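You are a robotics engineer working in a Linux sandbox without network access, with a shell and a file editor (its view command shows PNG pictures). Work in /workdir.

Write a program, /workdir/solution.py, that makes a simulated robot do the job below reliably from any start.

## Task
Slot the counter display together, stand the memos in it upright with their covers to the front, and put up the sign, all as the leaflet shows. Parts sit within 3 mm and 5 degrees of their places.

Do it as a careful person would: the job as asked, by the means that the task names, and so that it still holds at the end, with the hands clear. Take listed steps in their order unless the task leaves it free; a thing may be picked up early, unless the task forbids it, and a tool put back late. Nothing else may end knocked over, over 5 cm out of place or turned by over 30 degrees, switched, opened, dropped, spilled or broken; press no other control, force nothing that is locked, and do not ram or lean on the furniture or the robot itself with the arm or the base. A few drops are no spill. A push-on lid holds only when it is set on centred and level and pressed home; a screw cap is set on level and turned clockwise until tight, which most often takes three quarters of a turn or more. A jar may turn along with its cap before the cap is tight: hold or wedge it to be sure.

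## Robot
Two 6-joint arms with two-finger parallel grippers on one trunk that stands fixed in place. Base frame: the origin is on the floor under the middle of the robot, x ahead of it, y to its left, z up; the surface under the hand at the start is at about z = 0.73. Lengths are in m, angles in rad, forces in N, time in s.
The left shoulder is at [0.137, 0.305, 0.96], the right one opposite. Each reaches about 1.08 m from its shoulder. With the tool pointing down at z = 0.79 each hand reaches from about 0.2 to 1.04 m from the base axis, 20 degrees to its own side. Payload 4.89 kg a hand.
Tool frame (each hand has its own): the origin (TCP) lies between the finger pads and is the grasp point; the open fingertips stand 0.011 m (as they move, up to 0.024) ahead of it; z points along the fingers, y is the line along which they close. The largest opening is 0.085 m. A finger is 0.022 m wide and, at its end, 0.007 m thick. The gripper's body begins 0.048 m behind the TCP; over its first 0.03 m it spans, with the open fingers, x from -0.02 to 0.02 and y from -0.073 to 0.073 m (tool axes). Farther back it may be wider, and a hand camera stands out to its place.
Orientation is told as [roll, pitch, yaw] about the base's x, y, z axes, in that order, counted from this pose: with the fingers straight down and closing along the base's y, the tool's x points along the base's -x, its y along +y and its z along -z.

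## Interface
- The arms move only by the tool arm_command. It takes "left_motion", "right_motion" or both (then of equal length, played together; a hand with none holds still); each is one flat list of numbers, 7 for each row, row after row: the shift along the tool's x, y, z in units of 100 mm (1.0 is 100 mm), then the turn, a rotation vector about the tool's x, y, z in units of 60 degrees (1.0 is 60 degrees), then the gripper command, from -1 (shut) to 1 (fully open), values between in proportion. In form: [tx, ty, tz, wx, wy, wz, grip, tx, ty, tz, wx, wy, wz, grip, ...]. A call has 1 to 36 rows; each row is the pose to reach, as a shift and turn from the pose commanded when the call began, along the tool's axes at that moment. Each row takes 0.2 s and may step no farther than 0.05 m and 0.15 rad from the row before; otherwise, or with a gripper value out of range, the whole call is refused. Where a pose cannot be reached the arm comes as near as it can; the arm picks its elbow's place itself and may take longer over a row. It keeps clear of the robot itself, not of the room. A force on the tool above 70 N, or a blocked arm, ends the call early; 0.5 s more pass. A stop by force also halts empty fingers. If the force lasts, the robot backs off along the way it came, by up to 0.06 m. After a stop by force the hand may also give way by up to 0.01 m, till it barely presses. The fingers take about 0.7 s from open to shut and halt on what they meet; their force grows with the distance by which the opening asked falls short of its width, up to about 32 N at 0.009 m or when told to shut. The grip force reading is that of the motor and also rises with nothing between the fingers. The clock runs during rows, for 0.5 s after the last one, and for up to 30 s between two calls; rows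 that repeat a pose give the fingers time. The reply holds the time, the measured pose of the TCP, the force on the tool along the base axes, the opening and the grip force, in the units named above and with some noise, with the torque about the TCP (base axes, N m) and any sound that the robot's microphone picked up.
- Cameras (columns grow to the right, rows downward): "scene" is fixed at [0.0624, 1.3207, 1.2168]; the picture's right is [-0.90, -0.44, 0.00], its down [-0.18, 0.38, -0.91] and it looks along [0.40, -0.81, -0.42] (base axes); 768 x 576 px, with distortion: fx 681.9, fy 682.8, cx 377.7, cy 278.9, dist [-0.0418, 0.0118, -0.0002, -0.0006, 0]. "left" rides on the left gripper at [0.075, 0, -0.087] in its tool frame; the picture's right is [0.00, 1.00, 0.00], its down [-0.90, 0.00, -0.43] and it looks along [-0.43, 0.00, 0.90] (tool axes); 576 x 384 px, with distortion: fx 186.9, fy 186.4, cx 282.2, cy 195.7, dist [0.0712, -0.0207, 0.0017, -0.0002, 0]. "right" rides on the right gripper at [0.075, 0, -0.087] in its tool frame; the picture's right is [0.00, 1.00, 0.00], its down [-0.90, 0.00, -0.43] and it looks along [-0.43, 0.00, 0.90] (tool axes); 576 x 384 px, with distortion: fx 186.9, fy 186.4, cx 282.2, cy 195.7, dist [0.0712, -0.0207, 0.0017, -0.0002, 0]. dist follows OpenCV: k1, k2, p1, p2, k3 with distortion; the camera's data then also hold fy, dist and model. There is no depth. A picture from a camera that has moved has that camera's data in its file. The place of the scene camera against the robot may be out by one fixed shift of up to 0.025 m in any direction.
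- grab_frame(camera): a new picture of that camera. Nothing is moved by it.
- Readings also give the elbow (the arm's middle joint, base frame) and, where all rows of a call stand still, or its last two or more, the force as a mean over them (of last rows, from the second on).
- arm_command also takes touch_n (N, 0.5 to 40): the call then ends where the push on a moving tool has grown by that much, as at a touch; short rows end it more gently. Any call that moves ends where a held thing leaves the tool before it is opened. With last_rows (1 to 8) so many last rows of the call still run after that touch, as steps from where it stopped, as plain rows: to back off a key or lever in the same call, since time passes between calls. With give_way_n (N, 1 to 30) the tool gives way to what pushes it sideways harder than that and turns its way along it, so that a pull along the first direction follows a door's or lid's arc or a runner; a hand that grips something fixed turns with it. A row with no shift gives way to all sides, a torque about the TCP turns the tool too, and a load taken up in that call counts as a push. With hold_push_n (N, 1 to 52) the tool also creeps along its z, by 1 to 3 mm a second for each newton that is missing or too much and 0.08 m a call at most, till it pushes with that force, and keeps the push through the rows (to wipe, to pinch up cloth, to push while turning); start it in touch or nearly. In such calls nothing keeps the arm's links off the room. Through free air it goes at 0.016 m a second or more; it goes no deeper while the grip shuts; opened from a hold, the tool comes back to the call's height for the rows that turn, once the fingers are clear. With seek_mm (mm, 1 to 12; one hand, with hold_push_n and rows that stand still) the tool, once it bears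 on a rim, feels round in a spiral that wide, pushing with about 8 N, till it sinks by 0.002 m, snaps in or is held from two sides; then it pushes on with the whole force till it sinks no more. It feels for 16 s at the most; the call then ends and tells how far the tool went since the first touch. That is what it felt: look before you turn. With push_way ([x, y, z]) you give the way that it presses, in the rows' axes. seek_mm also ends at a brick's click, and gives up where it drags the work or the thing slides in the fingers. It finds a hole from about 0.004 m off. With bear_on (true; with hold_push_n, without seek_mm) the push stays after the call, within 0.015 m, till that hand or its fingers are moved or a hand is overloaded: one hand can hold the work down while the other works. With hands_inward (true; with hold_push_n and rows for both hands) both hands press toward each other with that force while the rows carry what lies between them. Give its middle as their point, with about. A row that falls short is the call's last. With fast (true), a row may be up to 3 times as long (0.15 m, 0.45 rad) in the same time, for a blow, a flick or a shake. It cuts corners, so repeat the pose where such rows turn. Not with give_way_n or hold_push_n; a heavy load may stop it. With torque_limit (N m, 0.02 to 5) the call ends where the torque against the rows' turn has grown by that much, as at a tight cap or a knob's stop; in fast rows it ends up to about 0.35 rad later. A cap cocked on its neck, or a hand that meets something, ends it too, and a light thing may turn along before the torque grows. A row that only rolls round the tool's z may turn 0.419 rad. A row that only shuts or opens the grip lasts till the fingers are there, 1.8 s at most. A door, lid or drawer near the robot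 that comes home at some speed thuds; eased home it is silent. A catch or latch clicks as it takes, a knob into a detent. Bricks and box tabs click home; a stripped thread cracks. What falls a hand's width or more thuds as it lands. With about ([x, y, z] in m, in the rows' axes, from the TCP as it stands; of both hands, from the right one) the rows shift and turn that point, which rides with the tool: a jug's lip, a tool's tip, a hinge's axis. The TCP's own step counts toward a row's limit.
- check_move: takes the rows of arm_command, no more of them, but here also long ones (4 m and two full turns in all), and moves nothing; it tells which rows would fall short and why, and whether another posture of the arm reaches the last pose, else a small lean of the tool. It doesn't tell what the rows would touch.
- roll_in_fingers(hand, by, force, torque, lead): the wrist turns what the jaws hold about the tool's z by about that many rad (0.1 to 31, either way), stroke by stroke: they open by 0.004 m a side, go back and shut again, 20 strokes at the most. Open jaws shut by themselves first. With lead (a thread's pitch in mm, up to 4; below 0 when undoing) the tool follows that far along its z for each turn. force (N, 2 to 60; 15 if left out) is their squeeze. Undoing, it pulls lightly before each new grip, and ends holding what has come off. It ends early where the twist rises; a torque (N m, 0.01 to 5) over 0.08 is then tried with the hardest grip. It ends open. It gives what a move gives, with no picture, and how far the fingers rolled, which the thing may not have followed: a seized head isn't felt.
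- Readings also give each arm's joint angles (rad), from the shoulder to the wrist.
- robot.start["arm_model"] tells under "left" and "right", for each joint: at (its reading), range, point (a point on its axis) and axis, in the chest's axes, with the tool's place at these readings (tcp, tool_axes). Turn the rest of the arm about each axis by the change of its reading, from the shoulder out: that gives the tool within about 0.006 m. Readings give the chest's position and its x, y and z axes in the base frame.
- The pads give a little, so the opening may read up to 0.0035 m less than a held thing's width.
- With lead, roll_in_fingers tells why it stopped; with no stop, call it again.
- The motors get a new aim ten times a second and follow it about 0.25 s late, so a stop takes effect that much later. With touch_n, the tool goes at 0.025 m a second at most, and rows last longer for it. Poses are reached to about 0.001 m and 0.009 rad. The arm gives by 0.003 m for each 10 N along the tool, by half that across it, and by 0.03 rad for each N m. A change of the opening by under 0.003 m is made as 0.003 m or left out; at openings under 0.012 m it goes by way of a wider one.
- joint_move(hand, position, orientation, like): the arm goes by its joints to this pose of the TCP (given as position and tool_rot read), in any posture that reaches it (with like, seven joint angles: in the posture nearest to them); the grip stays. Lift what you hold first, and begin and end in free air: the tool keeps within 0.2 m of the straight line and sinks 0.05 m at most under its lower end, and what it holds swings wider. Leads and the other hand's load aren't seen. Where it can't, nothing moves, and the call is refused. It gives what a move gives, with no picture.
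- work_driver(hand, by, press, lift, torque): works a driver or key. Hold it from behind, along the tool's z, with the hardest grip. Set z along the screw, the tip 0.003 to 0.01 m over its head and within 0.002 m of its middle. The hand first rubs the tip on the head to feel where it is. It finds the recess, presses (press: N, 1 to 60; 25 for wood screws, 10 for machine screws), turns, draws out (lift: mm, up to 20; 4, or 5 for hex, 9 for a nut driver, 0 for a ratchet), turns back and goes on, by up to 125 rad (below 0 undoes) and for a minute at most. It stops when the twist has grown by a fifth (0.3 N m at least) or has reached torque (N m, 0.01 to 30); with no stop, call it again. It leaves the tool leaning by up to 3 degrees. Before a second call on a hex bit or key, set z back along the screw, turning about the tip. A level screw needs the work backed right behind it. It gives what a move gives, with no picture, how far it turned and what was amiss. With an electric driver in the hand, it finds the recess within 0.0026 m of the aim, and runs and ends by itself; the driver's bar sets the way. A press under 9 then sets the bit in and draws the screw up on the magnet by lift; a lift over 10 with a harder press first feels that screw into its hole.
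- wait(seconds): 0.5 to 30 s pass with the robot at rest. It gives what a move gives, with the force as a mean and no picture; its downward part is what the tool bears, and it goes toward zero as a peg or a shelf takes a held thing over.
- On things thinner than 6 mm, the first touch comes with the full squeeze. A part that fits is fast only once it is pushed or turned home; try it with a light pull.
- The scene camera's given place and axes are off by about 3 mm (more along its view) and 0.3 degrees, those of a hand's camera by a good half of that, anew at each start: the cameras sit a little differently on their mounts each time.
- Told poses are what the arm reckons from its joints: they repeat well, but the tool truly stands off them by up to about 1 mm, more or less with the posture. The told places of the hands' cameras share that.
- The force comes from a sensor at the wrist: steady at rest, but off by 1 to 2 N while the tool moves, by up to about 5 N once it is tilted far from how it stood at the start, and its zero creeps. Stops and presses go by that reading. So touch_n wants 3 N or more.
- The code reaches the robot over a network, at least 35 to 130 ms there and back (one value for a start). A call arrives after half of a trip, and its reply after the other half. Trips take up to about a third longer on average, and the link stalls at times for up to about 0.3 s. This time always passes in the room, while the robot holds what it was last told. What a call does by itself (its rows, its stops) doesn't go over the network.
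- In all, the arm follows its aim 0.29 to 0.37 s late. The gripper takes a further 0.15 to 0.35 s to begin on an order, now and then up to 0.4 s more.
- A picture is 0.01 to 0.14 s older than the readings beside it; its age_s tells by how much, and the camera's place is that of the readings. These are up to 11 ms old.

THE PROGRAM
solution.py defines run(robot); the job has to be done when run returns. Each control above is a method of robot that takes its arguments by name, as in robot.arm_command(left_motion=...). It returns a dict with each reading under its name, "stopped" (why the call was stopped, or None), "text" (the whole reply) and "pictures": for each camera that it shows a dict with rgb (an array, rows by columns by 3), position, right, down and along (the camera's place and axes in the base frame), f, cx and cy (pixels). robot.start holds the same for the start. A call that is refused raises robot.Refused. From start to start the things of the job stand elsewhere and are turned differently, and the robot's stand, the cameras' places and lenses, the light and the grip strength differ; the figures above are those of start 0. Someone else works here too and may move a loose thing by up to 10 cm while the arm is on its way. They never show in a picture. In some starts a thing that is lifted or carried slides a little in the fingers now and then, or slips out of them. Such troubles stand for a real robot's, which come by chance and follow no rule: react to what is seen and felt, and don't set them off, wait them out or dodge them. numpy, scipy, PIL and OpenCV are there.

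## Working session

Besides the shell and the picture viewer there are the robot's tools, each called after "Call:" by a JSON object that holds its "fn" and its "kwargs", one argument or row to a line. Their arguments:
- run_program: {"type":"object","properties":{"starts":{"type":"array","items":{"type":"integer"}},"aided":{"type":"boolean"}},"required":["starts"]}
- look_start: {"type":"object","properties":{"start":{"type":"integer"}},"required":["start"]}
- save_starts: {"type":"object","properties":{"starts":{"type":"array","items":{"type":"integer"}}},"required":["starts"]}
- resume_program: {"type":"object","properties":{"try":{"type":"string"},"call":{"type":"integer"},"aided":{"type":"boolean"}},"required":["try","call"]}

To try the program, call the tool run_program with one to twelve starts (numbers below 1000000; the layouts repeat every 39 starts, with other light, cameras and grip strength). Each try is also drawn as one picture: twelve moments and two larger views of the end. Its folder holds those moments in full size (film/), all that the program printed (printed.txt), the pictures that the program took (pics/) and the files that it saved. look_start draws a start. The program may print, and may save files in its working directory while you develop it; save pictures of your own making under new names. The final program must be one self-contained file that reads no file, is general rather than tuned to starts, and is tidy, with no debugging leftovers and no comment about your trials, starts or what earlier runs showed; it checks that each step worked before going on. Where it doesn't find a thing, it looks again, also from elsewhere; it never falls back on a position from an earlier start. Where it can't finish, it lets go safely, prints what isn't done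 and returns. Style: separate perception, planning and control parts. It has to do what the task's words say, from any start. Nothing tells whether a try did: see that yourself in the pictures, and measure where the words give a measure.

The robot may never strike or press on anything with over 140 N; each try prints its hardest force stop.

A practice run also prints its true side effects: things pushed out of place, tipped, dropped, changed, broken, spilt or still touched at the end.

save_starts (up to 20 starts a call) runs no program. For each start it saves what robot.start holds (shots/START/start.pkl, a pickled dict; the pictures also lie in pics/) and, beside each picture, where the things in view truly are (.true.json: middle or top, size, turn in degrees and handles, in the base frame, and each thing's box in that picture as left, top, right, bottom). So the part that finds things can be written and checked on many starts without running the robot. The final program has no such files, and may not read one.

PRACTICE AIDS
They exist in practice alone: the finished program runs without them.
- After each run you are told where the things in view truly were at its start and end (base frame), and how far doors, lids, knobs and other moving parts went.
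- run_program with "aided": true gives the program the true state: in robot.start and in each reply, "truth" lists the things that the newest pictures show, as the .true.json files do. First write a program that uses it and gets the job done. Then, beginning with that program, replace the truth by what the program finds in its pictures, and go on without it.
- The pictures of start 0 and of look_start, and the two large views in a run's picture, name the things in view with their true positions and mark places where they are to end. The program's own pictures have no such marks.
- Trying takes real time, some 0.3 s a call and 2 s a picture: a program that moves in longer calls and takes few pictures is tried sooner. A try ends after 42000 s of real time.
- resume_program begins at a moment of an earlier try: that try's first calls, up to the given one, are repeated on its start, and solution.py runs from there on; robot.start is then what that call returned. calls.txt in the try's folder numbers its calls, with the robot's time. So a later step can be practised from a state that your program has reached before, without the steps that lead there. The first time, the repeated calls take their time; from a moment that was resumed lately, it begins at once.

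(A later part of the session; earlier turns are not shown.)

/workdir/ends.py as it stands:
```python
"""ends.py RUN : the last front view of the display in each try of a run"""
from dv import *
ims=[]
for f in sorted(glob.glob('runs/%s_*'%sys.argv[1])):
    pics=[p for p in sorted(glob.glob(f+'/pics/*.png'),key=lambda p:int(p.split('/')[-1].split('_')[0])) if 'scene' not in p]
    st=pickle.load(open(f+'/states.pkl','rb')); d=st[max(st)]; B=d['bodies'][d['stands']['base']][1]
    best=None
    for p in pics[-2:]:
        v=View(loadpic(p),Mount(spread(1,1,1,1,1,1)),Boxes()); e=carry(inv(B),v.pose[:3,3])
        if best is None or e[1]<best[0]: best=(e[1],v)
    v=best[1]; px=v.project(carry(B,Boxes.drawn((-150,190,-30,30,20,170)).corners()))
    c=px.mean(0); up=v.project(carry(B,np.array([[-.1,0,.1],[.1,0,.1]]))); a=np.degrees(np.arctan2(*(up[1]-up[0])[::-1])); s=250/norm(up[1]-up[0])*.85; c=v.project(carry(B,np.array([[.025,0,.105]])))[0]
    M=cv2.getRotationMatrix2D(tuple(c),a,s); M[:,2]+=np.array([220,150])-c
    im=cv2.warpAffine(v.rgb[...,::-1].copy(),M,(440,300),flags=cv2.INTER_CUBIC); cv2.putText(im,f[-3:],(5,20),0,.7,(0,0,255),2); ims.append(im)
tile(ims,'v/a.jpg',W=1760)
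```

Call:
{"fn": "run_program", "kwargs": {
  "starts": [370,371,372,373,375,377,379,380,381,383,384,386]
}}

```text
start 370: the program ran to its end; ended at 1413 s after 829 calls; force stops 0; side effects: none; picture: runs/029_start370/film.png
truly, at the start (base frame, m): display base middle [0.761, -0.066, 0.766], turned -137.0 degrees; slotted upright middle [0.715, 0.046, 0.789], turned -156.0 degrees; slotted upright middle [0.679, 0.03, 0.789], turned -156.0 degrees; slotted upright middle [0.642, 0.013, 0.789], turned -156.0 degrees; slotted upright middle [0.606, -0.003, 0.789], turned -156.0 degrees; name rail middle [1.014, 0.045, 0.756], turned -19.0 degrees; slotted rail middle [1.026, 0.079, 0.756], turned -19.0 degrees; slotted rail middle [1.038, 0.113, 0.756], turned -19.0 degrees; slotted rail middle [1.05, 0.147, 0.756], turned -19.0 degrees; pocket memo middle [0.541, -0.189, 0.799], turned -130.0 degrees; pocket memo middle [0.434, -0.366, 0.799], turned -128.0 degrees; pocket memo middle [0.476, -0.136, 0.799], turned -130.0 degrees; pocket memo middle [0.5, -0.418, 0.799], turned -128.0 degrees; pocket memo middle [0.444, -0.109, 0.799], turned -130.0 degrees; pocket memo middle [0.573, -0.216, 0.799], turned -130.0 degrees; pocket memo middle [0.467, -0.392, 0.799], turned -128.0 degrees
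truly, at the end (base frame, m): display base middle [0.761, -0.066, 0.766], turned -137.0 degrees; slotted upright middle [0.858, 0.024, 0.787], turned -137.0 degrees; slotted upright middle [0.793, -0.036, 0.787], turned -137.0 degrees; slotted upright middle [0.729, -0.097, 0.787], turned -137.0 degrees; slotted upright middle [0.665, -0.156, 0.787], turned -137.0 degrees; name rail middle [0.742, -0.046, 0.762], turned -137.0 degrees; slotted rail middle [0.768, -0.073, 0.822], turned 43.0 degrees; slotted rail middle [0.781, -0.087, 0.822], turned 43.0 degrees; slotted rail middle [0.755, -0.06, 0.792], turned 43.0 degrees; pocket memo middle [0.812, 0.008, 0.805], turned -137.0 degrees; pocket memo middle [0.761, -0.067, 0.835], turned -137.0 degrees; pocket memo middle [0.696, -0.127, 0.835], turned -137.0 degrees; pocket memo middle [0.838, -0.02, 0.865], turned -137.0 degrees; pocket memo middle [0.749, -0.054, 0.805], turned -137.0 degrees; pocket memo middle [0.684, -0.113, 0.805], turned -136.0 degrees; pocket memo middle [0.826, -0.006, 0.835], turned -137.0 degrees
orange memo of row 2: the memo has left the fingers
The display is complete.

start 371: the program ran to its end; ended at 1367 s after 819 calls; force stops 0; side effects: none; picture: runs/029_start371/film.png
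truly, at the start (base frame, m): display base middle [0.48, 0.507, 0.766], turned 95.0 degrees; slotted upright middle [0.278, 0.559, 0.789], turned -72.0 degrees; slotted upright middle [0.291, 0.521, 0.789], turned -72.0 degrees; slotted upright middle [0.303, 0.483, 0.789], turned -72.0 degrees; slotted upright middle [0.316, 0.445, 0.789], turned -72.0 degrees; name rail middle [0.462, 0.734, 0.756], turned 13.0 degrees; slotted rail middle [0.454, 0.769, 0.756], turned 13.0 degrees; slotted rail middle [0.446, 0.804, 0.756], turned 13.0 degrees; slotted rail middle [0.438, 0.839, 0.756], turned 13.0 degrees; pocket memo middle [0.511, 0.258, 0.799], turned -79.0 degrees; pocket memo middle [0.324, 0.041, 0.799], turned -60.0 degrees; pocket memo middle [0.429, 0.242, 0.799], turned -79.0 degrees; pocket memo middle [0.397, 0.082, 0.799], turned -60.0 degrees; pocket memo middle [0.387, 0.234, 0.799], turned -79.0 degrees; pocket memo middle [0.552, 0.266, 0.799], turned -79.0 degrees; pocket memo middle [0.361, 0.061, 0.799], turned -60.0 degrees
truly, at the end (base frame, m): display base middle [0.48, 0.507, 0.766], turned 95.0 degrees; slotted upright middle [0.49, 0.376, 0.787], turned 95.0 degrees; slotted upright middle [0.469, 0.639, 0.787], turned 94.0 degrees; slotted upright middle [0.476, 0.551, 0.787], turned 94.0 degrees; slotted upright middle [0.483, 0.464, 0.787], turned 95.0 degrees; name rail middle [0.508, 0.51, 0.762], turned 95.0 degrees; slotted rail middle [0.47, 0.507, 0.822], turned 95.0 degrees; slotted rail middle [0.451, 0.505, 0.822], turned 95.0 degrees; slotted rail middle [0.489, 0.508, 0.792], turned 95.0 degrees; pocket memo middle [0.506, 0.422, 0.805], turned 95.0 degrees; pocket memo middle [0.46, 0.506, 0.865], turned 95.0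 degrees; pocket memo middle [0.473, 0.596, 0.835], turned 94.0 degrees; pocket memo middle [0.487, 0.419, 0.835], turned 95.0 degrees; pocket memo middle [0.492, 0.597, 0.805], turned 95.0 degrees; pocket memo middle [0.468, 0.418, 0.865], turned 95.0 degrees; pocket memo middle [0.454, 0.595, 0.865], turned 95.0 degrees
orange memo of row 1: the rail rack was hard to see
The display is complete.

start 372: the program ran to its end; ended at 1216 s after 796 calls; force stops 0; side effects: none; picture: runs/029_start372/film.png
truly, at the start (base frame, m): display base middle [0.736, 0.059, 0.766], turned -131.0 degrees; slotted upright middle [0.707, 0.191, 0.789], turned -155.0 degrees; slotted upright middle [0.671, 0.175, 0.789], turned -155.0 degrees; slotted upright middle [0.634, 0.158, 0.789], turned -155.0 degrees; slotted upright middle [0.598, 0.141, 0.789], turned -155.0 degrees; name rail middle [0.969, 0.192, 0.756], turned -51.0 degrees; slotted rail middle [0.997, 0.215, 0.756], turned -51.0 degrees; slotted rail middle [1.025, 0.237, 0.756], turned -51.0 degrees; slotted rail middle [1.053, 0.26, 0.756], turned -51.0 degrees; pocket memo middle [0.578, -0.115, 0.799], turned -135.0 degrees; pocket memo middle [0.381, -0.167, 0.799], turned -138.0 degrees; pocket memo middle [0.519, -0.056, 0.799], turned -135.0 degrees; pocket memo middle [0.437, -0.23, 0.799], turned -138.0 degrees; pocket memo middle [0.489, -0.026, 0.799], turned -135.0 degrees; pocket memo middle [0.608, -0.145, 0.799], turned -135.0 degrees; pocket memo middle [0.409, -0.198, 0.799], turned -138.0 degrees
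truly, at the end (base frame, m): display base middle [0.736, 0.059, 0.766], turned -131.0 degrees; slotted upright middle [0.822, 0.159, 0.787], turned -131.0 degrees; slotted upright middle [0.708, 0.026, 0.787], turned -131.0 degrees; slotted upright middle [0.65, -0.041, 0.787], turned -131.0 degrees; slotted upright middle [0.765, 0.092, 0.787], turned -131.0 degrees; name rail middle [0.715, 0.078, 0.762], turned -131.0 degrees; slotted rail middle [0.729, 0.065, 0.792], turned -131.0 degrees; slotted rail middle [0.743, 0.052, 0.822], turned -131.0 degrees; slotted rail middle [0.758, 0.04, 0.822], turned -131.0 degrees; pocket memo middle [0.78, 0.138, 0.805], turned -131.0 degrees; pocket memo middle [0.736, 0.059, 0.835], turned -131.0 degrees; pocket memo middle [0.679, -0.009, 0.835], turned -130.0 degrees; pocket memo middle [0.808, 0.112, 0.865], turned -131.0 degrees; pocket memo middle [0.721, 0.07, 0.805], turned -131.0 degrees; pocket memo middle [0.665, 0.006, 0.805], turned -130.0 degrees; pocket memo middle [0.794, 0.125, 0.835], turned -131.0 degrees
The display is complete.

start 373: the program ran to its end; ended at 1307 s after 806 calls; force stops 0; side effects: none; picture: runs/029_start373/film.png
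truly, at the start (base frame, m): display base middle [0.455, 0.502, 0.766], turned -104.0 degrees; slotted upright middle [0.262, 0.645, 0.789], turned -76.0 degrees; slotted upright middle [0.272, 0.606, 0.789], turned -76.0 degrees; slotted upright middle [0.282, 0.567, 0.789], turned -76.0 degrees; slotted upright middle [0.291, 0.528, 0.789], turned -76.0 degrees; name rail middle [0.527, 0.746, 0.756], turned 9.0 degrees; slotted rail middle [0.521, 0.782, 0.756], turned 9.0 degrees; slotted rail middle [0.515, 0.817, 0.756], turned 9.0 degrees; slotted rail middle [0.509, 0.853, 0.756], turned 9.0 degrees; pocket memo middle [0.425, 0.254, 0.799], turned -82.0 degrees; pocket memo middle [0.266, 0.11, 0.799], turned -78.0 degrees; pocket memo middle [0.342, 0.243, 0.799], turned -82.0 degrees; pocket memo middle [0.348, 0.128, 0.799], turned -78.0 degrees; pocket memo middle [0.3, 0.237, 0.799], turned -82.0 degrees; pocket memo middle [0.466, 0.26, 0.799], turned -82.0 degrees; pocket memo middle [0.307, 0.119, 0.799], turned -78.0 degrees
truly, at the end (base frame, m): display base middle [0.455, 0.502, 0.766], turned -104.0 degrees; slotted upright middle [0.488, 0.63, 0.787], turned -104.0 degrees; slotted upright middle [0.444, 0.459, 0.787], turned -105.0 degrees; slotted upright middle [0.422, 0.374, 0.787], turned -104.0 degrees; slotted upright middle [0.466, 0.545, 0.787], turned -105.0 degrees; slotted rail middle [0.464, 0.499, 0.822], turned -104.0 degrees; slotted rail middle [0.483, 0.494, 0.822], turned -104.0 degrees; pocket memo middle [0.46, 0.592, 0.805], turned -104.0 degrees; pocket memo middle [0.432, 0.417, 0.835], turned -105.0 degrees; pocket memo middle [0.495, 0.583, 0.865], turned -104.0 degrees; pocket memo middle [0.477, 0.587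, 0.835], turned -104.0 degrees; pocket memo middle [0.472, 0.498, 0.865], turned -104.0 degrees; pocket memo middle [0.453, 0.412, 0.865], turned -104.0 degrees; flag sign middle [0.41, 0.327, 0.805], turned -104.0 degrees; upright rack middle [0.281, 0.571, 0.745], turned 14.0 degrees
upright 1: the short memo rack was hard to see
The display is complete.

start 375: the program ran to its end; ended at 1277 s after 803 calls; force stops 0; side effects: none; picture: runs/029_start375/film.png
truly, at the start (base frame, m): display base middle [0.812, -0.104, 0.766], turned -159.0 degrees; slotted upright middle [0.72, 0.041, 0.789], turned -160.0 degrees; slotted upright middle [0.682, 0.027, 0.789], turned -160.0 degrees; slotted upright middle [0.645, 0.013, 0.789], turned -160.0 degrees; slotted upright middle [0.607, 0.0, 0.789], turned -160.0 degrees; name rail middle [0.963, 0.118, 0.756], turned -20.0 degrees; slotted rail middle [0.975, 0.152, 0.756], turned -20.0 degrees; slotted rail middle [0.988, 0.186, 0.756], turned -20.0 degrees; slotted rail middle [1.0, 0.22, 0.756], turned -20.0 degrees; pocket memo middle [0.626, -0.25, 0.799], turned -140.0 degrees; pocket memo middle [0.45, -0.266, 0.799], turned -154.0 degrees; pocket memo middle [0.572, -0.186, 0.799], turned -140.0 degrees; pocket memo middle [0.486, -0.342, 0.799], turned -154.0 degrees; pocket memo middle [0.545, -0.154, 0.799], turned -140.0 degrees; pocket memo middle [0.653, -0.282, 0.799], turned -140.0 degrees; pocket memo middle [0.468, -0.304, 0.799], turned -154.0 degrees
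truly, at the end (base frame, m): display base middle [0.778, -0.077, 0.766], turned -141.0 degrees; slotted upright middle [0.88, 0.006, 0.787], turned -141.0 degrees; slotted upright middle [0.812, -0.049, 0.787], turned -141.0 degrees; slotted upright middle [0.744, -0.104, 0.787], turned -141.0 degrees; slotted upright middle [0.675, -0.16, 0.787], turned -141.0 degrees; name rail middle [0.76, -0.055, 0.762], turned -141.0 degrees; slotted rail middle [0.784, -0.084, 0.822], turned 39.0 degrees; slotted rail middle [0.796, -0.099, 0.822], turned 39.0 degrees; slotted rail middle [0.772, -0.069, 0.792], turned 39.0 degrees; pocket memo middle [0.834, -0.007, 0.805], turned -141.0 degrees; pocket memo middle [0.777, -0.077, 0.835], turned -141.0 degrees; pocket memo middle [0.709, -0.132, 0.835], turned -141.0 degrees; pocket memo middle [0.858, -0.036, 0.865], turned -141.0 degrees; pocket memo middle [0.765, -0.063, 0.805], turned -141.0 degrees; pocket memo middle [0.697, -0.118, 0.805], turned -141.0 degrees; pocket memo middle [0.846, -0.022, 0.835], turned -141.0 degrees
The display is complete.

start 377: the program ran to its end; ended at 1681 s after 1101 calls; force stops 0; side effects: none; picture: runs/029_start377/film.png
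truly, at the start (base frame, m): display base middle [0.508, 0.535, 0.766], turned -79.0 degrees; slotted upright middle [0.363, 0.627, 0.789], turned -97.0 degrees; slotted upright middle [0.358, 0.587, 0.789], turned -97.0 degrees; slotted upright middle [0.353, 0.548, 0.789], turned -97.0 degrees; slotted upright middle [0.348, 0.508, 0.789], turned -97.0 degrees; name rail middle [0.417, 0.747, 0.756], turned -5.0 degrees; slotted rail middle [0.421, 0.783, 0.756], turned -5.0 degrees; slotted rail middle [0.424, 0.819, 0.756], turned -5.0 degrees; slotted rail middle [0.427, 0.855, 0.756], turned -5.0 degrees; pocket memo middle [0.411, 0.274, 0.799], turned -107.0 degrees; pocket memo middle [0.316, 0.171, 0.799], turned -102.0 degrees; pocket memo middle [0.331, 0.299, 0.799], turned -107.0 degrees; pocket memo middle [0.398, 0.153, 0.799], turned -102.0 degrees; pocket memo middle [0.291, 0.311, 0.799], turned -107.0 degrees; pocket memo middle [0.451, 0.261, 0.799], turned -107.0 degrees; pocket memo middle [0.357, 0.162, 0.799], turned -102.0 degrees
truly, at the end (base frame, m): display base middle [0.509, 0.538, 0.766], turned -79.0 degrees; slotted upright middle [0.484, 0.667, 0.787], turned -79.0 degrees; slotted upright middle [0.518, 0.494, 0.787], turned -79.0 degrees; slotted upright middle [0.535, 0.408, 0.787], turned -79.0 degrees; slotted upright middle [0.501, 0.581, 0.787], turned -79.0 degrees; name rail middle [0.481, 0.532, 0.762], turned -79.0 degrees; slotted rail middle [0.519, 0.539, 0.822], turned -79.0 degrees; slotted rail middle [0.537, 0.543, 0.822], turned -79.0 degrees; slotted rail middle [0.5, 0.536, 0.792], turned -79.0 degrees; pocket memo middle [0.474, 0.621, 0.805], turned -78.0 degrees; pocket memo middle [0.508, 0.538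, 0.835], turned -78.0 degrees; pocket memo middle [0.526, 0.453, 0.835], turned -78.0 degrees; pocket memo middle [0.491, 0.624, 0.835], turned -78.0 degrees; pocket memo middle [0.528, 0.542, 0.865], turned -78.0 degrees; pocket memo middle [0.509, 0.449, 0.805], turned -78.0 degrees; pocket memo middle [0.51, 0.628, 0.865], turned -78.0 degrees
upright 1: the short memo rack was hard to see
rail 1: the part does not sit in its place
rail 2: the part does not sit in its place
The display is complete.

start 379: the program ran to its end; ended at 1292 s after 829 calls; force stops 0; side effects: none; picture: runs/029_start379/film.png
truly, at the start (base frame, m): display base middle [0.576, 0.531, 0.766], turned -97.0 degrees; slotted upright middle [0.381, 0.637, 0.789], turned -93.0 degrees; slotted upright middle [0.378, 0.597, 0.789], turned -93.0 degrees; slotted upright middle [0.376, 0.557, 0.789], turned -93.0 degrees; slotted upright middle [0.374, 0.517, 0.789], turned -93.0 degrees; name rail middle [0.466, 0.744, 0.756], turned 5.0 degrees; slotted rail middle [0.463, 0.78, 0.756], turned 5.0 degrees; slotted rail middle [0.459, 0.816, 0.756], turned 5.0 degrees; slotted rail middle [0.456, 0.852, 0.756], turned 5.0 degrees; pocket memo middle [0.543, 0.282, 0.799], turned -94.0 degrees; pocket memo middle [0.441, 0.088, 0.799], turned -66.0 degrees; pocket memo middle [0.459, 0.288, 0.799], turned -94.0 degrees; pocket memo middle [0.517, 0.123, 0.799], turned -66.0 degrees; pocket memo middle [0.417, 0.291, 0.799], turned -94.0 degrees; pocket memo middle [0.585, 0.279, 0.799], turned -94.0 degrees; pocket memo middle [0.479, 0.106, 0.799], turned -66.0 degrees
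truly, at the end (base frame, m): display base middle [0.576, 0.531, 0.766], turned -97.0 degrees; slotted upright middle [0.593, 0.662, 0.787], turned -97.0 degrees; slotted upright middle [0.571, 0.488, 0.787], turned -98.0 degrees; slotted upright middle [0.559, 0.401, 0.787], turned -98.0 degrees; slotted upright middle [0.582, 0.575, 0.787], turned -98.0 degrees; name rail middle [0.548, 0.535, 0.762], turned -97.0 degrees; slotted rail middle [0.586, 0.53, 0.822], turned -98.0 degrees; slotted rail middle [0.604, 0.527, 0.822], turned -98.0 degrees; slotted rail middle [0.567, 0.533, 0.792], turned -97.0 degrees; pocket memo middle [0.57, 0.622, 0.805], turned -97.0 degrees; pocket memo middle [0.576, 0.531, 0.835], turned -97.0 degrees; pocket memo middle [0.565, 0.444, 0.835], turned -98.0 degrees; pocket memo middle [0.607, 0.617, 0.865], turned -97.0 degrees; pocket memo middle [0.557, 0.534, 0.805], turned -98.0 degrees; pocket memo middle [0.546, 0.447, 0.805], turned -97.0 degrees; pocket memo middle [0.588, 0.62, 0.835], turned -97.0 degrees
The display is complete.

start 380: the program ran to its end; ended at 1374 s after 839 calls; force stops 0; side effects: none; picture: runs/029_start380/film.png
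truly, at the start (base frame, m): display base middle [0.805, -0.08, 0.766], turned -129.0 degrees; slotted upright middle [0.747, 0.046, 0.789], turned -161.0 degrees; slotted upright middle [0.709, 0.033, 0.789], turned -161.0 degrees; slotted upright middle [0.671, 0.02, 0.789], turned -161.0 degrees; slotted upright middle [0.633, 0.007, 0.789], turned -161.0 degrees; name rail middle [1.012, 0.044, 0.756], turned -36.0 degrees; slotted rail middle [1.033, 0.074, 0.756], turned -36.0 degrees; slotted rail middle [1.054, 0.103, 0.756], turned -36.0 degrees; slotted rail middle [1.075, 0.132, 0.756], turned -36.0 degrees; pocket memo middle [0.63, -0.239, 0.799], turned -132.0 degrees; pocket memo middle [0.402, -0.361, 0.799], turned -116.0 degrees; pocket memo middle [0.567, -0.183, 0.799], turned -132.0 degrees; pocket memo middle [0.477, -0.398, 0.799], turned -116.0 degrees; pocket memo middle [0.536, -0.155, 0.799], turned -132.0 degrees; pocket memo middle [0.661, -0.267, 0.799], turned -132.0 degrees; pocket memo middle [0.439, -0.379, 0.799], turned -116.0 degrees
truly, at the end (base frame, m): display base middle [0.77, -0.063, 0.766], turned -139.0 degrees; slotted upright middle [0.869, 0.025, 0.787], turned -138.0 degrees; slotted upright middle [0.737, -0.092, 0.787], turned -138.0 degrees; slotted upright middle [0.671, -0.15, 0.787], turned -139.0 degrees; slotted upright middle [0.803, -0.033, 0.787], turned -138.0 degrees; name rail middle [0.751, -0.041, 0.762], turned -138.0 degrees; slotted rail middle [0.764, -0.056, 0.792], turned 41.0 degrees; slotted rail middle [0.789, -0.084, 0.822], turned 41.0 degrees; slotted rail middle [0.776, -0.07, 0.822], turned 41.0 degrees; pocket memo middle [0.824, 0.009, 0.805], turned -139.0 degrees; pocket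 memo middle [0.768, -0.063, 0.835], turned -139.0 degrees; pocket memo middle [0.691, -0.107, 0.805], turned -138.0 degrees; pocket memo middle [0.848, -0.02, 0.865], turned -139.0 degrees; pocket memo middle [0.757, -0.048, 0.805], turned -139.0 degrees; pocket memo middle [0.704, -0.12, 0.835], turned -138.0 degrees; pocket memo middle [0.836, -0.005, 0.835], turned -139.0 degrees
The display is complete.

start 381: the program ran to its end; ended at 1431 s after 837 calls; force stops 0; side effects: none; picture: runs/029_start381/film.png
truly, at the start (base frame, m): display base middle [0.567, 0.51, 0.766], turned 125.0 degrees; slotted upright middle [0.359, 0.538, 0.789], turned -88.0 degrees; slotted upright middle [0.36, 0.498, 0.789], turned -88.0 degrees; slotted upright middle [0.362, 0.458, 0.789], turned -88.0 degrees; slotted upright middle [0.364, 0.418, 0.789], turned -88.0 degrees; name rail middle [0.522, 0.745, 0.756], turned 20.0 degrees; slotted rail middle [0.51, 0.778, 0.756], turned 20.0 degrees; slotted rail middle [0.497, 0.812, 0.756], turned 20.0 degrees; slotted rail middle [0.485, 0.846, 0.756], turned 20.0 degrees; pocket memo middle [0.588, 0.236, 0.799], turned -106.0 degrees; pocket memo middle [0.428, 0.099, 0.799], turned -116.0 degrees; pocket memo middle [0.508, 0.26, 0.799], turned -106.0 degrees; pocket memo middle [0.503, 0.062, 0.799], turned -116.0 degrees; pocket memo middle [0.467, 0.272, 0.799], turned -106.0 degrees; pocket memo middle [0.628, 0.225, 0.799], turned -106.0 degrees; pocket memo middle [0.465, 0.08, 0.799], turned -116.0 degrees
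truly, at the end (base frame, m): display base middle [0.567, 0.51, 0.766], turned 125.0 degrees; slotted upright middle [0.642, 0.402, 0.787], turned 125.0 degrees; slotted upright middle [0.542, 0.546, 0.787], turned 125.0 degrees; slotted upright middle [0.492, 0.618, 0.787], turned 124.0 degrees; slotted upright middle [0.592, 0.474, 0.787], turned 125.0 degrees; name rail middle [0.59, 0.526, 0.762], turned 125.0 degrees; slotted rail middle [0.559, 0.505, 0.822], turned 125.0 degrees; slotted rail middle [0.543, 0.494, 0.822], turned 125.0 degrees; slotted rail middle [0.575, 0.516, 0.792], turned 125.0 degrees; pocket memo middle [0.632, 0.448, 0.805], turned 124.0 degrees; pocket memo middle [0.566, 0.51, 0.835], turned 125.0 degrees; pocket memo middle [0.517, 0.582, 0.835], turned 125.0 degrees; pocket memo middle [0.602, 0.426, 0.865], turned 125.0 degrees; pocket memo middle [0.582, 0.521, 0.805], turned 125.0 degrees; pocket memo middle [0.533, 0.593, 0.805], turned 124.0 degrees; pocket memo middle [0.618, 0.437, 0.835], turned 125.0 degrees
rail 1: the rail rack was hard to see
The display is complete.

start 383: the program ran to its end; ended at 1345 s after 820 calls; force stops 0; side effects: none; picture: runs/029_start383/film.png
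truly, at the start (base frame, m): display base middle [0.81, -0.168, 0.766], turned 63.0 degrees; slotted upright middle [0.774, 0.078, 0.789], turned -136.0 degrees; slotted upright middle [0.745, 0.05, 0.789], turned -136.0 degrees; slotted upright middle [0.717, 0.022, 0.789], turned -136.0 degrees; slotted upright middle [0.688, -0.005, 0.789], turned -136.0 degrees; name rail middle [0.945, 0.014, 0.756], turned -39.0 degrees; slotted rail middle [0.968, 0.042, 0.756], turned -39.0 degrees; slotted rail middle [0.99, 0.07, 0.756], turned -39.0 degrees; slotted rail middle [1.013, 0.097, 0.756], turned -39.0 degrees; pocket memo middle [0.567, -0.267, 0.799], turned -123.0 degrees; pocket memo middle [0.384, -0.322, 0.799], turned -160.0 degrees; pocket memo middle [0.497, -0.221, 0.799], turned -123.0 degrees; pocket memo middle [0.413, -0.401, 0.799], turned -160.0 degrees; pocket memo middle [0.461, -0.198, 0.799], turned -123.0 degrees; pocket memo middle [0.602, -0.289, 0.799], turned -123.0 degrees; pocket memo middle [0.399, -0.361, 0.799], turned -160.0 degrees
truly, at the end (base frame, m): display base middle [0.782, -0.165, 0.766], turned 79.0 degrees; slotted upright middle [0.758, -0.295, 0.787], turned 80.0 degrees; slotted upright middle [0.79, -0.122, 0.787], turned 79.0 degrees; slotted upright middle [0.806, -0.036, 0.787], turned 79.0 degrees; slotted upright middle [0.774, -0.209, 0.787], turned 79.0 degrees; name rail middle [0.81, -0.17, 0.762], turned 79.0 degrees; slotted rail middle [0.792, -0.167, 0.792], turned -101.0 degrees; slotted rail middle [0.754, -0.16, 0.822], turned -101.0 degrees; slotted rail middle [0.773, -0.164, 0.822], turned -101.0 degrees; pocket memo middle [0.783, -0.255, 0.805], turned 79.0 degrees; pocket memo middle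 [0.783, -0.165, 0.835], turned 80.0 degrees; pocket memo middle [0.798, -0.08, 0.835], turned 79.0 degrees; pocket memo middle [0.748, -0.249, 0.865], turned 80.0 degrees; pocket memo middle [0.802, -0.17, 0.805], turned 79.0 degrees; pocket memo middle [0.816, -0.082, 0.805], turned 79.0 degrees; pocket memo middle [0.766, -0.253, 0.835], turned 79.0 degrees
The display is complete.

start 384: the program ran to its end; ended at 1407 s after 803 calls; force stops 0; side effects: none; picture: runs/029_start384/film.png
truly, at the start (base frame, m): display base middle [0.78, -0.009, 0.766], turned 56.0 degrees; slotted upright middle [0.754, 0.147, 0.789], turned -141.0 degrees; slotted upright middle [0.723, 0.122, 0.789], turned -141.0 degrees; slotted upright middle [0.692, 0.097, 0.789], turned -141.0 degrees; slotted upright middle [0.661, 0.072, 0.789], turned -141.0 degrees; name rail middle [0.909, 0.22, 0.756], turned -62.0 degrees; slotted rail middle [0.941, 0.236, 0.756], turned -62.0 degrees; slotted rail middle [0.973, 0.253, 0.756], turned -62.0 degrees; slotted rail middle [1.005, 0.27, 0.756], turned -62.0 degrees; pocket memo middle [0.629, -0.194, 0.799], turned -130.0 degrees; pocket memo middle [0.401, -0.187, 0.799], turned -142.0 degrees; pocket memo middle [0.565, -0.14, 0.799], turned -130.0 degrees; pocket memo middle [0.452, -0.254, 0.799], turned -142.0 degrees; pocket memo middle [0.533, -0.113, 0.799], turned -130.0 degrees; pocket memo middle [0.662, -0.221, 0.799], turned -130.0 degrees; pocket memo middle [0.427, -0.221, 0.799], turned -142.0 degrees
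truly, at the end (base frame, m): display base middle [0.779, -0.008, 0.766], turned 56.0 degrees; slotted upright middle [0.706, -0.118, 0.787], turned 56.0 degrees; slotted upright middle [0.803, 0.028, 0.787], turned 56.0 degrees; slotted upright middle [0.852, 0.102, 0.787], turned 56.0 degrees; slotted upright middle [0.755, -0.045, 0.787], turned 56.0 degrees; name rail middle [0.802, -0.024, 0.762], turned 56.0 degrees; slotted rail middle [0.787, -0.014, 0.792], turned 56.0 degrees; slotted rail middle [0.771, -0.003, 0.822], turned 56.0 degrees; slotted rail middle [0.755, 0.008, 0.822], turned 56.0 degrees; pocket memo middle [0.746, -0.092, 0.805], turned 56.0 degrees; pocket memo middle [0.78, -0.009, 0.835], turned 56.0 degrees; pocket memo middle [0.845, 0.055, 0.805], turned 57.0 degrees; pocket memo middle [0.714, -0.072, 0.865], turned 56.0 degrees; pocket memo middle [0.795, -0.018, 0.805], turned 57.0 degrees; pocket memo middle [0.828, 0.065, 0.835], turned 57.0 degrees; pocket memo middle [0.731, -0.083, 0.835], turned 56.0 degrees
upright 1: the short memo rack was hard to see
The display is complete.

start 386: the program ran to its end; ended at 1354 s after 841 calls; force stops 0; side effects: none; picture: runs/029_start386/film.png
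truly, at the start (base frame, m): display base middle [0.739, 0.125, 0.766], turned 35.0 degrees; slotted upright middle [0.733, 0.326, 0.789], turned -126.0 degrees; slotted upright middle [0.709, 0.293, 0.789], turned -126.0 degrees; slotted upright middle [0.686, 0.261, 0.789], turned -126.0 degrees; slotted upright middle [0.662, 0.229, 0.789], turned -126.0 degrees; name rail middle [0.88, 0.329, 0.756], turned -50.0 degrees; slotted rail middle [0.907, 0.352, 0.756], turned -50.0 degrees; slotted rail middle [0.935, 0.376, 0.756], turned -50.0 degrees; slotted rail middle [0.962, 0.399, 0.756], turned -50.0 degrees; pocket memo middle [0.554, -0.03, 0.799], turned -143.0 degrees; pocket memo middle [0.372, -0.046, 0.799], turned -122.0 degrees; pocket memo middle [0.503, 0.037, 0.799], turned -143.0 degrees; pocket memo middle [0.444, -0.09, 0.799], turned -122.0 degrees; pocket memo middle [0.478, 0.07, 0.799], turned -143.0 degrees; pocket memo middle [0.579, -0.064, 0.799], turned -143.0 degrees; pocket memo middle [0.408, -0.068, 0.799], turned -122.0 degrees
truly, at the end (base frame, m): display base middle [0.739, 0.125, 0.766], turned 35.0 degrees; slotted upright middle [0.631, 0.048, 0.787], turned 35.0 degrees; slotted upright middle [0.775, 0.15, 0.787], turned 35.0 degrees; slotted upright middle [0.847, 0.201, 0.787], turned 35.0 degrees; slotted upright middle [0.703, 0.099, 0.787], turned 35.0 degrees; name rail middle [0.755, 0.101, 0.762], turned 35.0 degrees; slotted rail middle [0.744, 0.117, 0.792], turned 35.0 degrees; slotted rail middle [0.734, 0.133, 0.822], turned 35.0 degrees; slotted rail middle [0.722, 0.149, 0.822], turned 35.0 degrees; pocket memo middle [0.68, 0.057, 0.805], turned 36.0 degrees; pocket memo middle [0.739, 0.123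, 0.835], turned 36.0 degrees; pocket memo middle [0.81, 0.176, 0.835], turned 36.0 degrees; pocket memo middle [0.656, 0.088, 0.865], turned 36.0 degrees; pocket memo middle [0.751, 0.109, 0.805], turned 35.0 degrees; pocket memo middle [0.822, 0.162, 0.805], turned 36.0 degrees; pocket memo middle [0.667, 0.074, 0.835], turned 35.0 degrees
orange memo of row 3: the memo has left the fingers
The display is complete.
```

```bash
cd /workdir; export OMP_NUM_THREADS=1; ulimit -v 1800000; python3 ends.py 029 >/dev/null 2>&1; awk '/== name rail/,/== orange memo of row 1/' runs/029_start377/notes.txt | grep -v "track\|stands\|settle\|STATE\|held\|locate\|stopped\|rub \|lean\|lifted" | cut -c1-130 | head -90
```

```text
[280] == name rail left [  0.     0.    47.85   0.   180.     0.  ]
[289] gripped 3.90 [0.  0.2 0. ] [-0.7  -0.3   1.34  0.29 -0.11 -0.04]
[292] watcher [ 290.13 -142.31  187.01]
[305] aimed (0, 0) [ 0.27  0.15  0.31 -0.02 -0.1  -0.21]
[309] slid 28.00 [ 0.15  0.04 28.76 -0.2   0.42 -0.2 ] [0.1 0.6 1.9] 0.87
[313] slid 14.00 [-0.83  0.25 16.79 -0.64  4.34 -0.11] [-0.9 -3.1  8. ] 11.74
[318] sits name rail 0.69 [ 0.81  0.33 16.94] 28.13 [-1.24  4.42 -0.1 ]
[321] pressed left 14 at -99.00 felt 4.14 [-0.5  1.1  3.9]
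[325] sits name rail 0.71 [ 0.18 -0.17  2.13] 3.08 [0.01 0.38 0.01]
[328] pressed left 14 at -66.00 felt 0.34 [0.6 0.4 1.1]
[332] sits name rail 0.70 [-0.11 -0.04  0.41] 0.65 [-0.13 -0.09  0.12]
[332] == rail 1 left [  0.     0.    47.85   0.   180.     0.  ]
[343] gripped 3.90 [ 0.3 -1.3  0.2] [-0.21  0.22  0.84 -0.17  0.29  0.06]
[346] watcher [ 243.75 -212.96  172.22]
[356] aimed (0, 0) [ 0.28  0.03 -0.16  0.25  0.1   0.21]
[360] slid 28.00 [-0.38  0.1  28.84  0.18 -0.03  0.13] [-0.1 -0.3  4.4] 1.15
[364] slid 14.00 [-0.15 -0.13 18.41 -0.23  0.15  0.13] [-0.1  0.1  1.7] 0.73
[368] slid 14.00 [-0.21 -0.26 18.51 -0.25  0.11  0.07] [0.  0.6 1.1] 0.35
[373] sits rail 0.53 [-0.12  0.45 18.1 ] 18.40 [-0.88  0.1   0.09]
[378] pressed left 14 at -11.00 felt 19.85 [0.2 0.6 0. ]
[382] sits rail 0.68 [ 0.96  0.46 18.17] 18.43 [-1.9  -0.08 -0.03]
[387] pressed left 14 at 11.00 felt 19.57 [ 0.   0.6 -0.2]
[391] sits rail 0.66 [ 0.51  0.5  18.01] 18.18 [-1.7  -0.04 -0.02]
[396] pressed left 18 at 11.00 felt 19.57 [-0.3  0.3  0.1]
[400] sits rail 0.65 [-0.09  0.49 18.06] 18.27 [-1.75 -0.05 -0.04]
[405] pressed left 22 at 11.00 felt 19.47 [0.5 0.4 0. ]
[409] sits rail 0.66 [ 0.23  0.5  18.05] 18.18 [-1.77 -0.02 -0.02]
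[414] pressed left 26 at -0.00 felt 19.57 [-0.2  0.2 -0.4]
[418] sits rail 0.66 [ 0.42  0.49 18.12] 18.26 [-1.58 -0.03 -0.03]
[423] pressed left 30 at 0.00 felt 19.46 [ 0.   0.1 -0.3]
[427] sits rail 0.66 [ 0.33  0.57 17.97] 18.14 [-1.66 -0.04 -0.04]
[432] pressed left 34 at 11.00 felt 19.57 [ 0.5  0.1 -1.1]
[436] sits rail 0.66 [ 0.24  0.52 18.06] 18.24 [-1.71 -0.04 -0.05]
[441] pressed left 34 at 11.00 felt 19.67 [-0.4  0.3 -0.1]
[445] sits rail 0.67 [ 0.55  0.54 18.12] 18.26 [-1.9  -0.02 -0.03]
[445] TROUBLE rail 1 the part does not sit in its place
[447] == rail 1 left [  0.     0.    47.85 180.    -0.     0.  ]
[457] gripped 3.90 [0.5 0.1 0.6] [-0.49 -0.2  -0.35 -0.22  0.15 -0.1 ]
[460] watcher [ 243.02 -212.5   171.97]
[471] aimed (0, 0) [-0.29 -0.15 -0.31 -0.15  0.2   0.18]
[475] slid 28.00 [ 0.09 -0.01 30.25 -0.18  0.19  0.19] [-1.1 -0.1  3.6] 0.24
[479] slid 14.00 [-1.22  0.18 16.93 -0.34  0.09  0.13] [-1.9  1.8  9.3] 0.83
[483] slid -4.00 [-1.38  0.13 -1.02 -0.41  0.1   0.04] [-0.3  3.5  0.8] 0.69
[488] sits rail 0.60 [-1.19  0.13  1.02] 1.45 [-0.16  0.17 -0.08]
[492] pressed left 14 at -22.00 felt 0.34 [0.3 0.3 1.1]
[496] sits rail 0.65 [0.63 0.09 0.42] 0.60 [-1.44  0.05 -0.05]
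[496] == rail 2 left [  0.     0.    47.85   0.   180.     0.  ]
[506] gripped 3.90 [ 0.1 -0.1  0.5] [-0.34 -0.3   0.84  0.   -0.17  0.18]
[509] watcher [ 243.91 -212.86  156.57]
[520] aimed (0, 0) [ 0.48  0.15 -0.38  0.25  0.02  0.02]
[524] slid 28.00 [ 1.07 -0.13 30.11 -0.05 -0.35  0.04] [-1.5 -0.3  4.6] 1.14
[528] slid 14.00 [ 1.26  0.48 19.77  0.17 -0.13  0.07] [-0.9 -0.6  1.5] 1.24
[532] slid 14.00 [ 0.98  0.47 19.82  0.29 -0.14  0.03] [-0.1 -2.9  1. ] 0.73
[537] sits rail 0.52 [ 1.09  0.79 19.27] 20.07 [-0.34 -0.31 -0.02]
[542] pressed left 14 at 66.00 felt 19.74 [ 0.2  0.1 -0.8]
[546] sits rail 0.63 [ 0.37  0.75 19.57] 19.88 [-0.74 -0.11  0.06]
[551] pressed left 14 at 11.00 felt 19.84 [-0.1  0.1 -0.6]
[555] sits rail 0.62 [ 0.49  0.83 19.64] 19.86 [-0.93 -0.07  0.06]
[560] pressed left 18 at 11.00 felt 19.55 [ 0.3  0.5 -0.3]
[564] sits rail 0.62 [ 0.44  0.68 19.69] 19.86 [-0.59 -0.06  0.04]
[569] pressed left 22 at 11.00 felt 19.74 [ 0.2  0.  -0.6]
[573] sits rail 0.62 [ 0.42  0.71 19.65] 19.85 [-0.89 -0.07  0.05]
[578] pressed left 26 at 11.00 felt 19.55 [-0.3  0.5 -0.7]
[582] sits rail 0.62 [ 0.43  0.78 19.67] 19.83 [-0.92 -0.05  0.05]
[587] pressed left 30 at 11.00 felt 19.45 [-0.1  0.4 -0.3]
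[591] sits rail 0.62 [ 0.36  0.72 19.66] 19.91 [-0.87 -0.08  0.05]
[596] pressed left 34 at 11.00 felt 19.75 [ 0.4  0.5 -0.4]
[600] sits rail 0.63 [ 0.26  0.91 19.53] 19.77 [-1.23 -0.08  0.06]
[605] pressed left 34 at 11.00 felt 19.55 [-0.5  0.1 -0.2]
[609] sits rail 0.62 [ 0.26  0.78 19.46] 19.65 [-0.87 -0.06  0.02]
[609] TROUBLE rail 2 the part does not sit in its place
[611] == rail 2 left [  0.     0.    47.85 180.    -0.     0.  ]
[621] gripped 3.90 [-1.5 -0.2 -0.1] [-0.17  0.17 -0.38  0.07  0.22  0.05]
[624] watcher [ 242.98 -212.63  157.12]
[634] aimed (0, 0) [ 0.4   0.04  0.72 -0.16 -0.22 -0.04]
[638] slid 28.00 [ 0.39 -0.37 30.88 -0.89 -0.33  0.12] [-0.5  0.3  3.7] 1.06
[642] slid 14.00 [ 1.65 -0.77 16.13 -1.12 -0.34  0.12] [ 0.7 -3.2 -2.4] 1.08
[646] slid -4.00 [ 1.83 -0.61 12.77 -1.08  1.37  0.12] [ 1.  -1.7 -1.4] 3.74
[651] sits rail 0.64 [ 2.14 -0.05 12.63] 16.23 [-1.98  1.4   0.04]
[654] pressed left 14 at -99.00 felt 0.40 [-1.9  0.   9.7]
[658] sits rail 0.59 [ 0.16  0.37 -0.47] 0.39 [ 0.89 -0.33  0.07]
[658] == rail 3 left [  0.     0.    47.85   0.   180.     0.  ]
[668] gripped 3.90 [ 0.5 -1.3  0.4] [-0.41  0.58 -0.96  0.11  0.4   0.14]
[671] watcher [ 243.71 -212.3   158.  ]
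[684] aimed (0, 0) [ 0.19  0.06 -0.27  0.18 -0.28 -0.3 ]
[688] slid 28.00 [ 0.8   0.22 31.5   0.01 -0.8  -0.02] [-0.6  0.2  2.6] 4.03
[693] sits rail 0.65 [ 0.18  0.13 31.28] 33.23 [-0.42 -0.77 -0.  ]
[698] pressed left 14 at 99.00 felt 2.25 [-0.3  0.6 -0.6]
[702] sits rail 0.62 [-0.07  0.29  4.6 ] 7.33 [0.34 1.08 0.1 ]
[705] pressed left 14 at -99.00 felt 0.55 [-0.2  0.   0.7]
```

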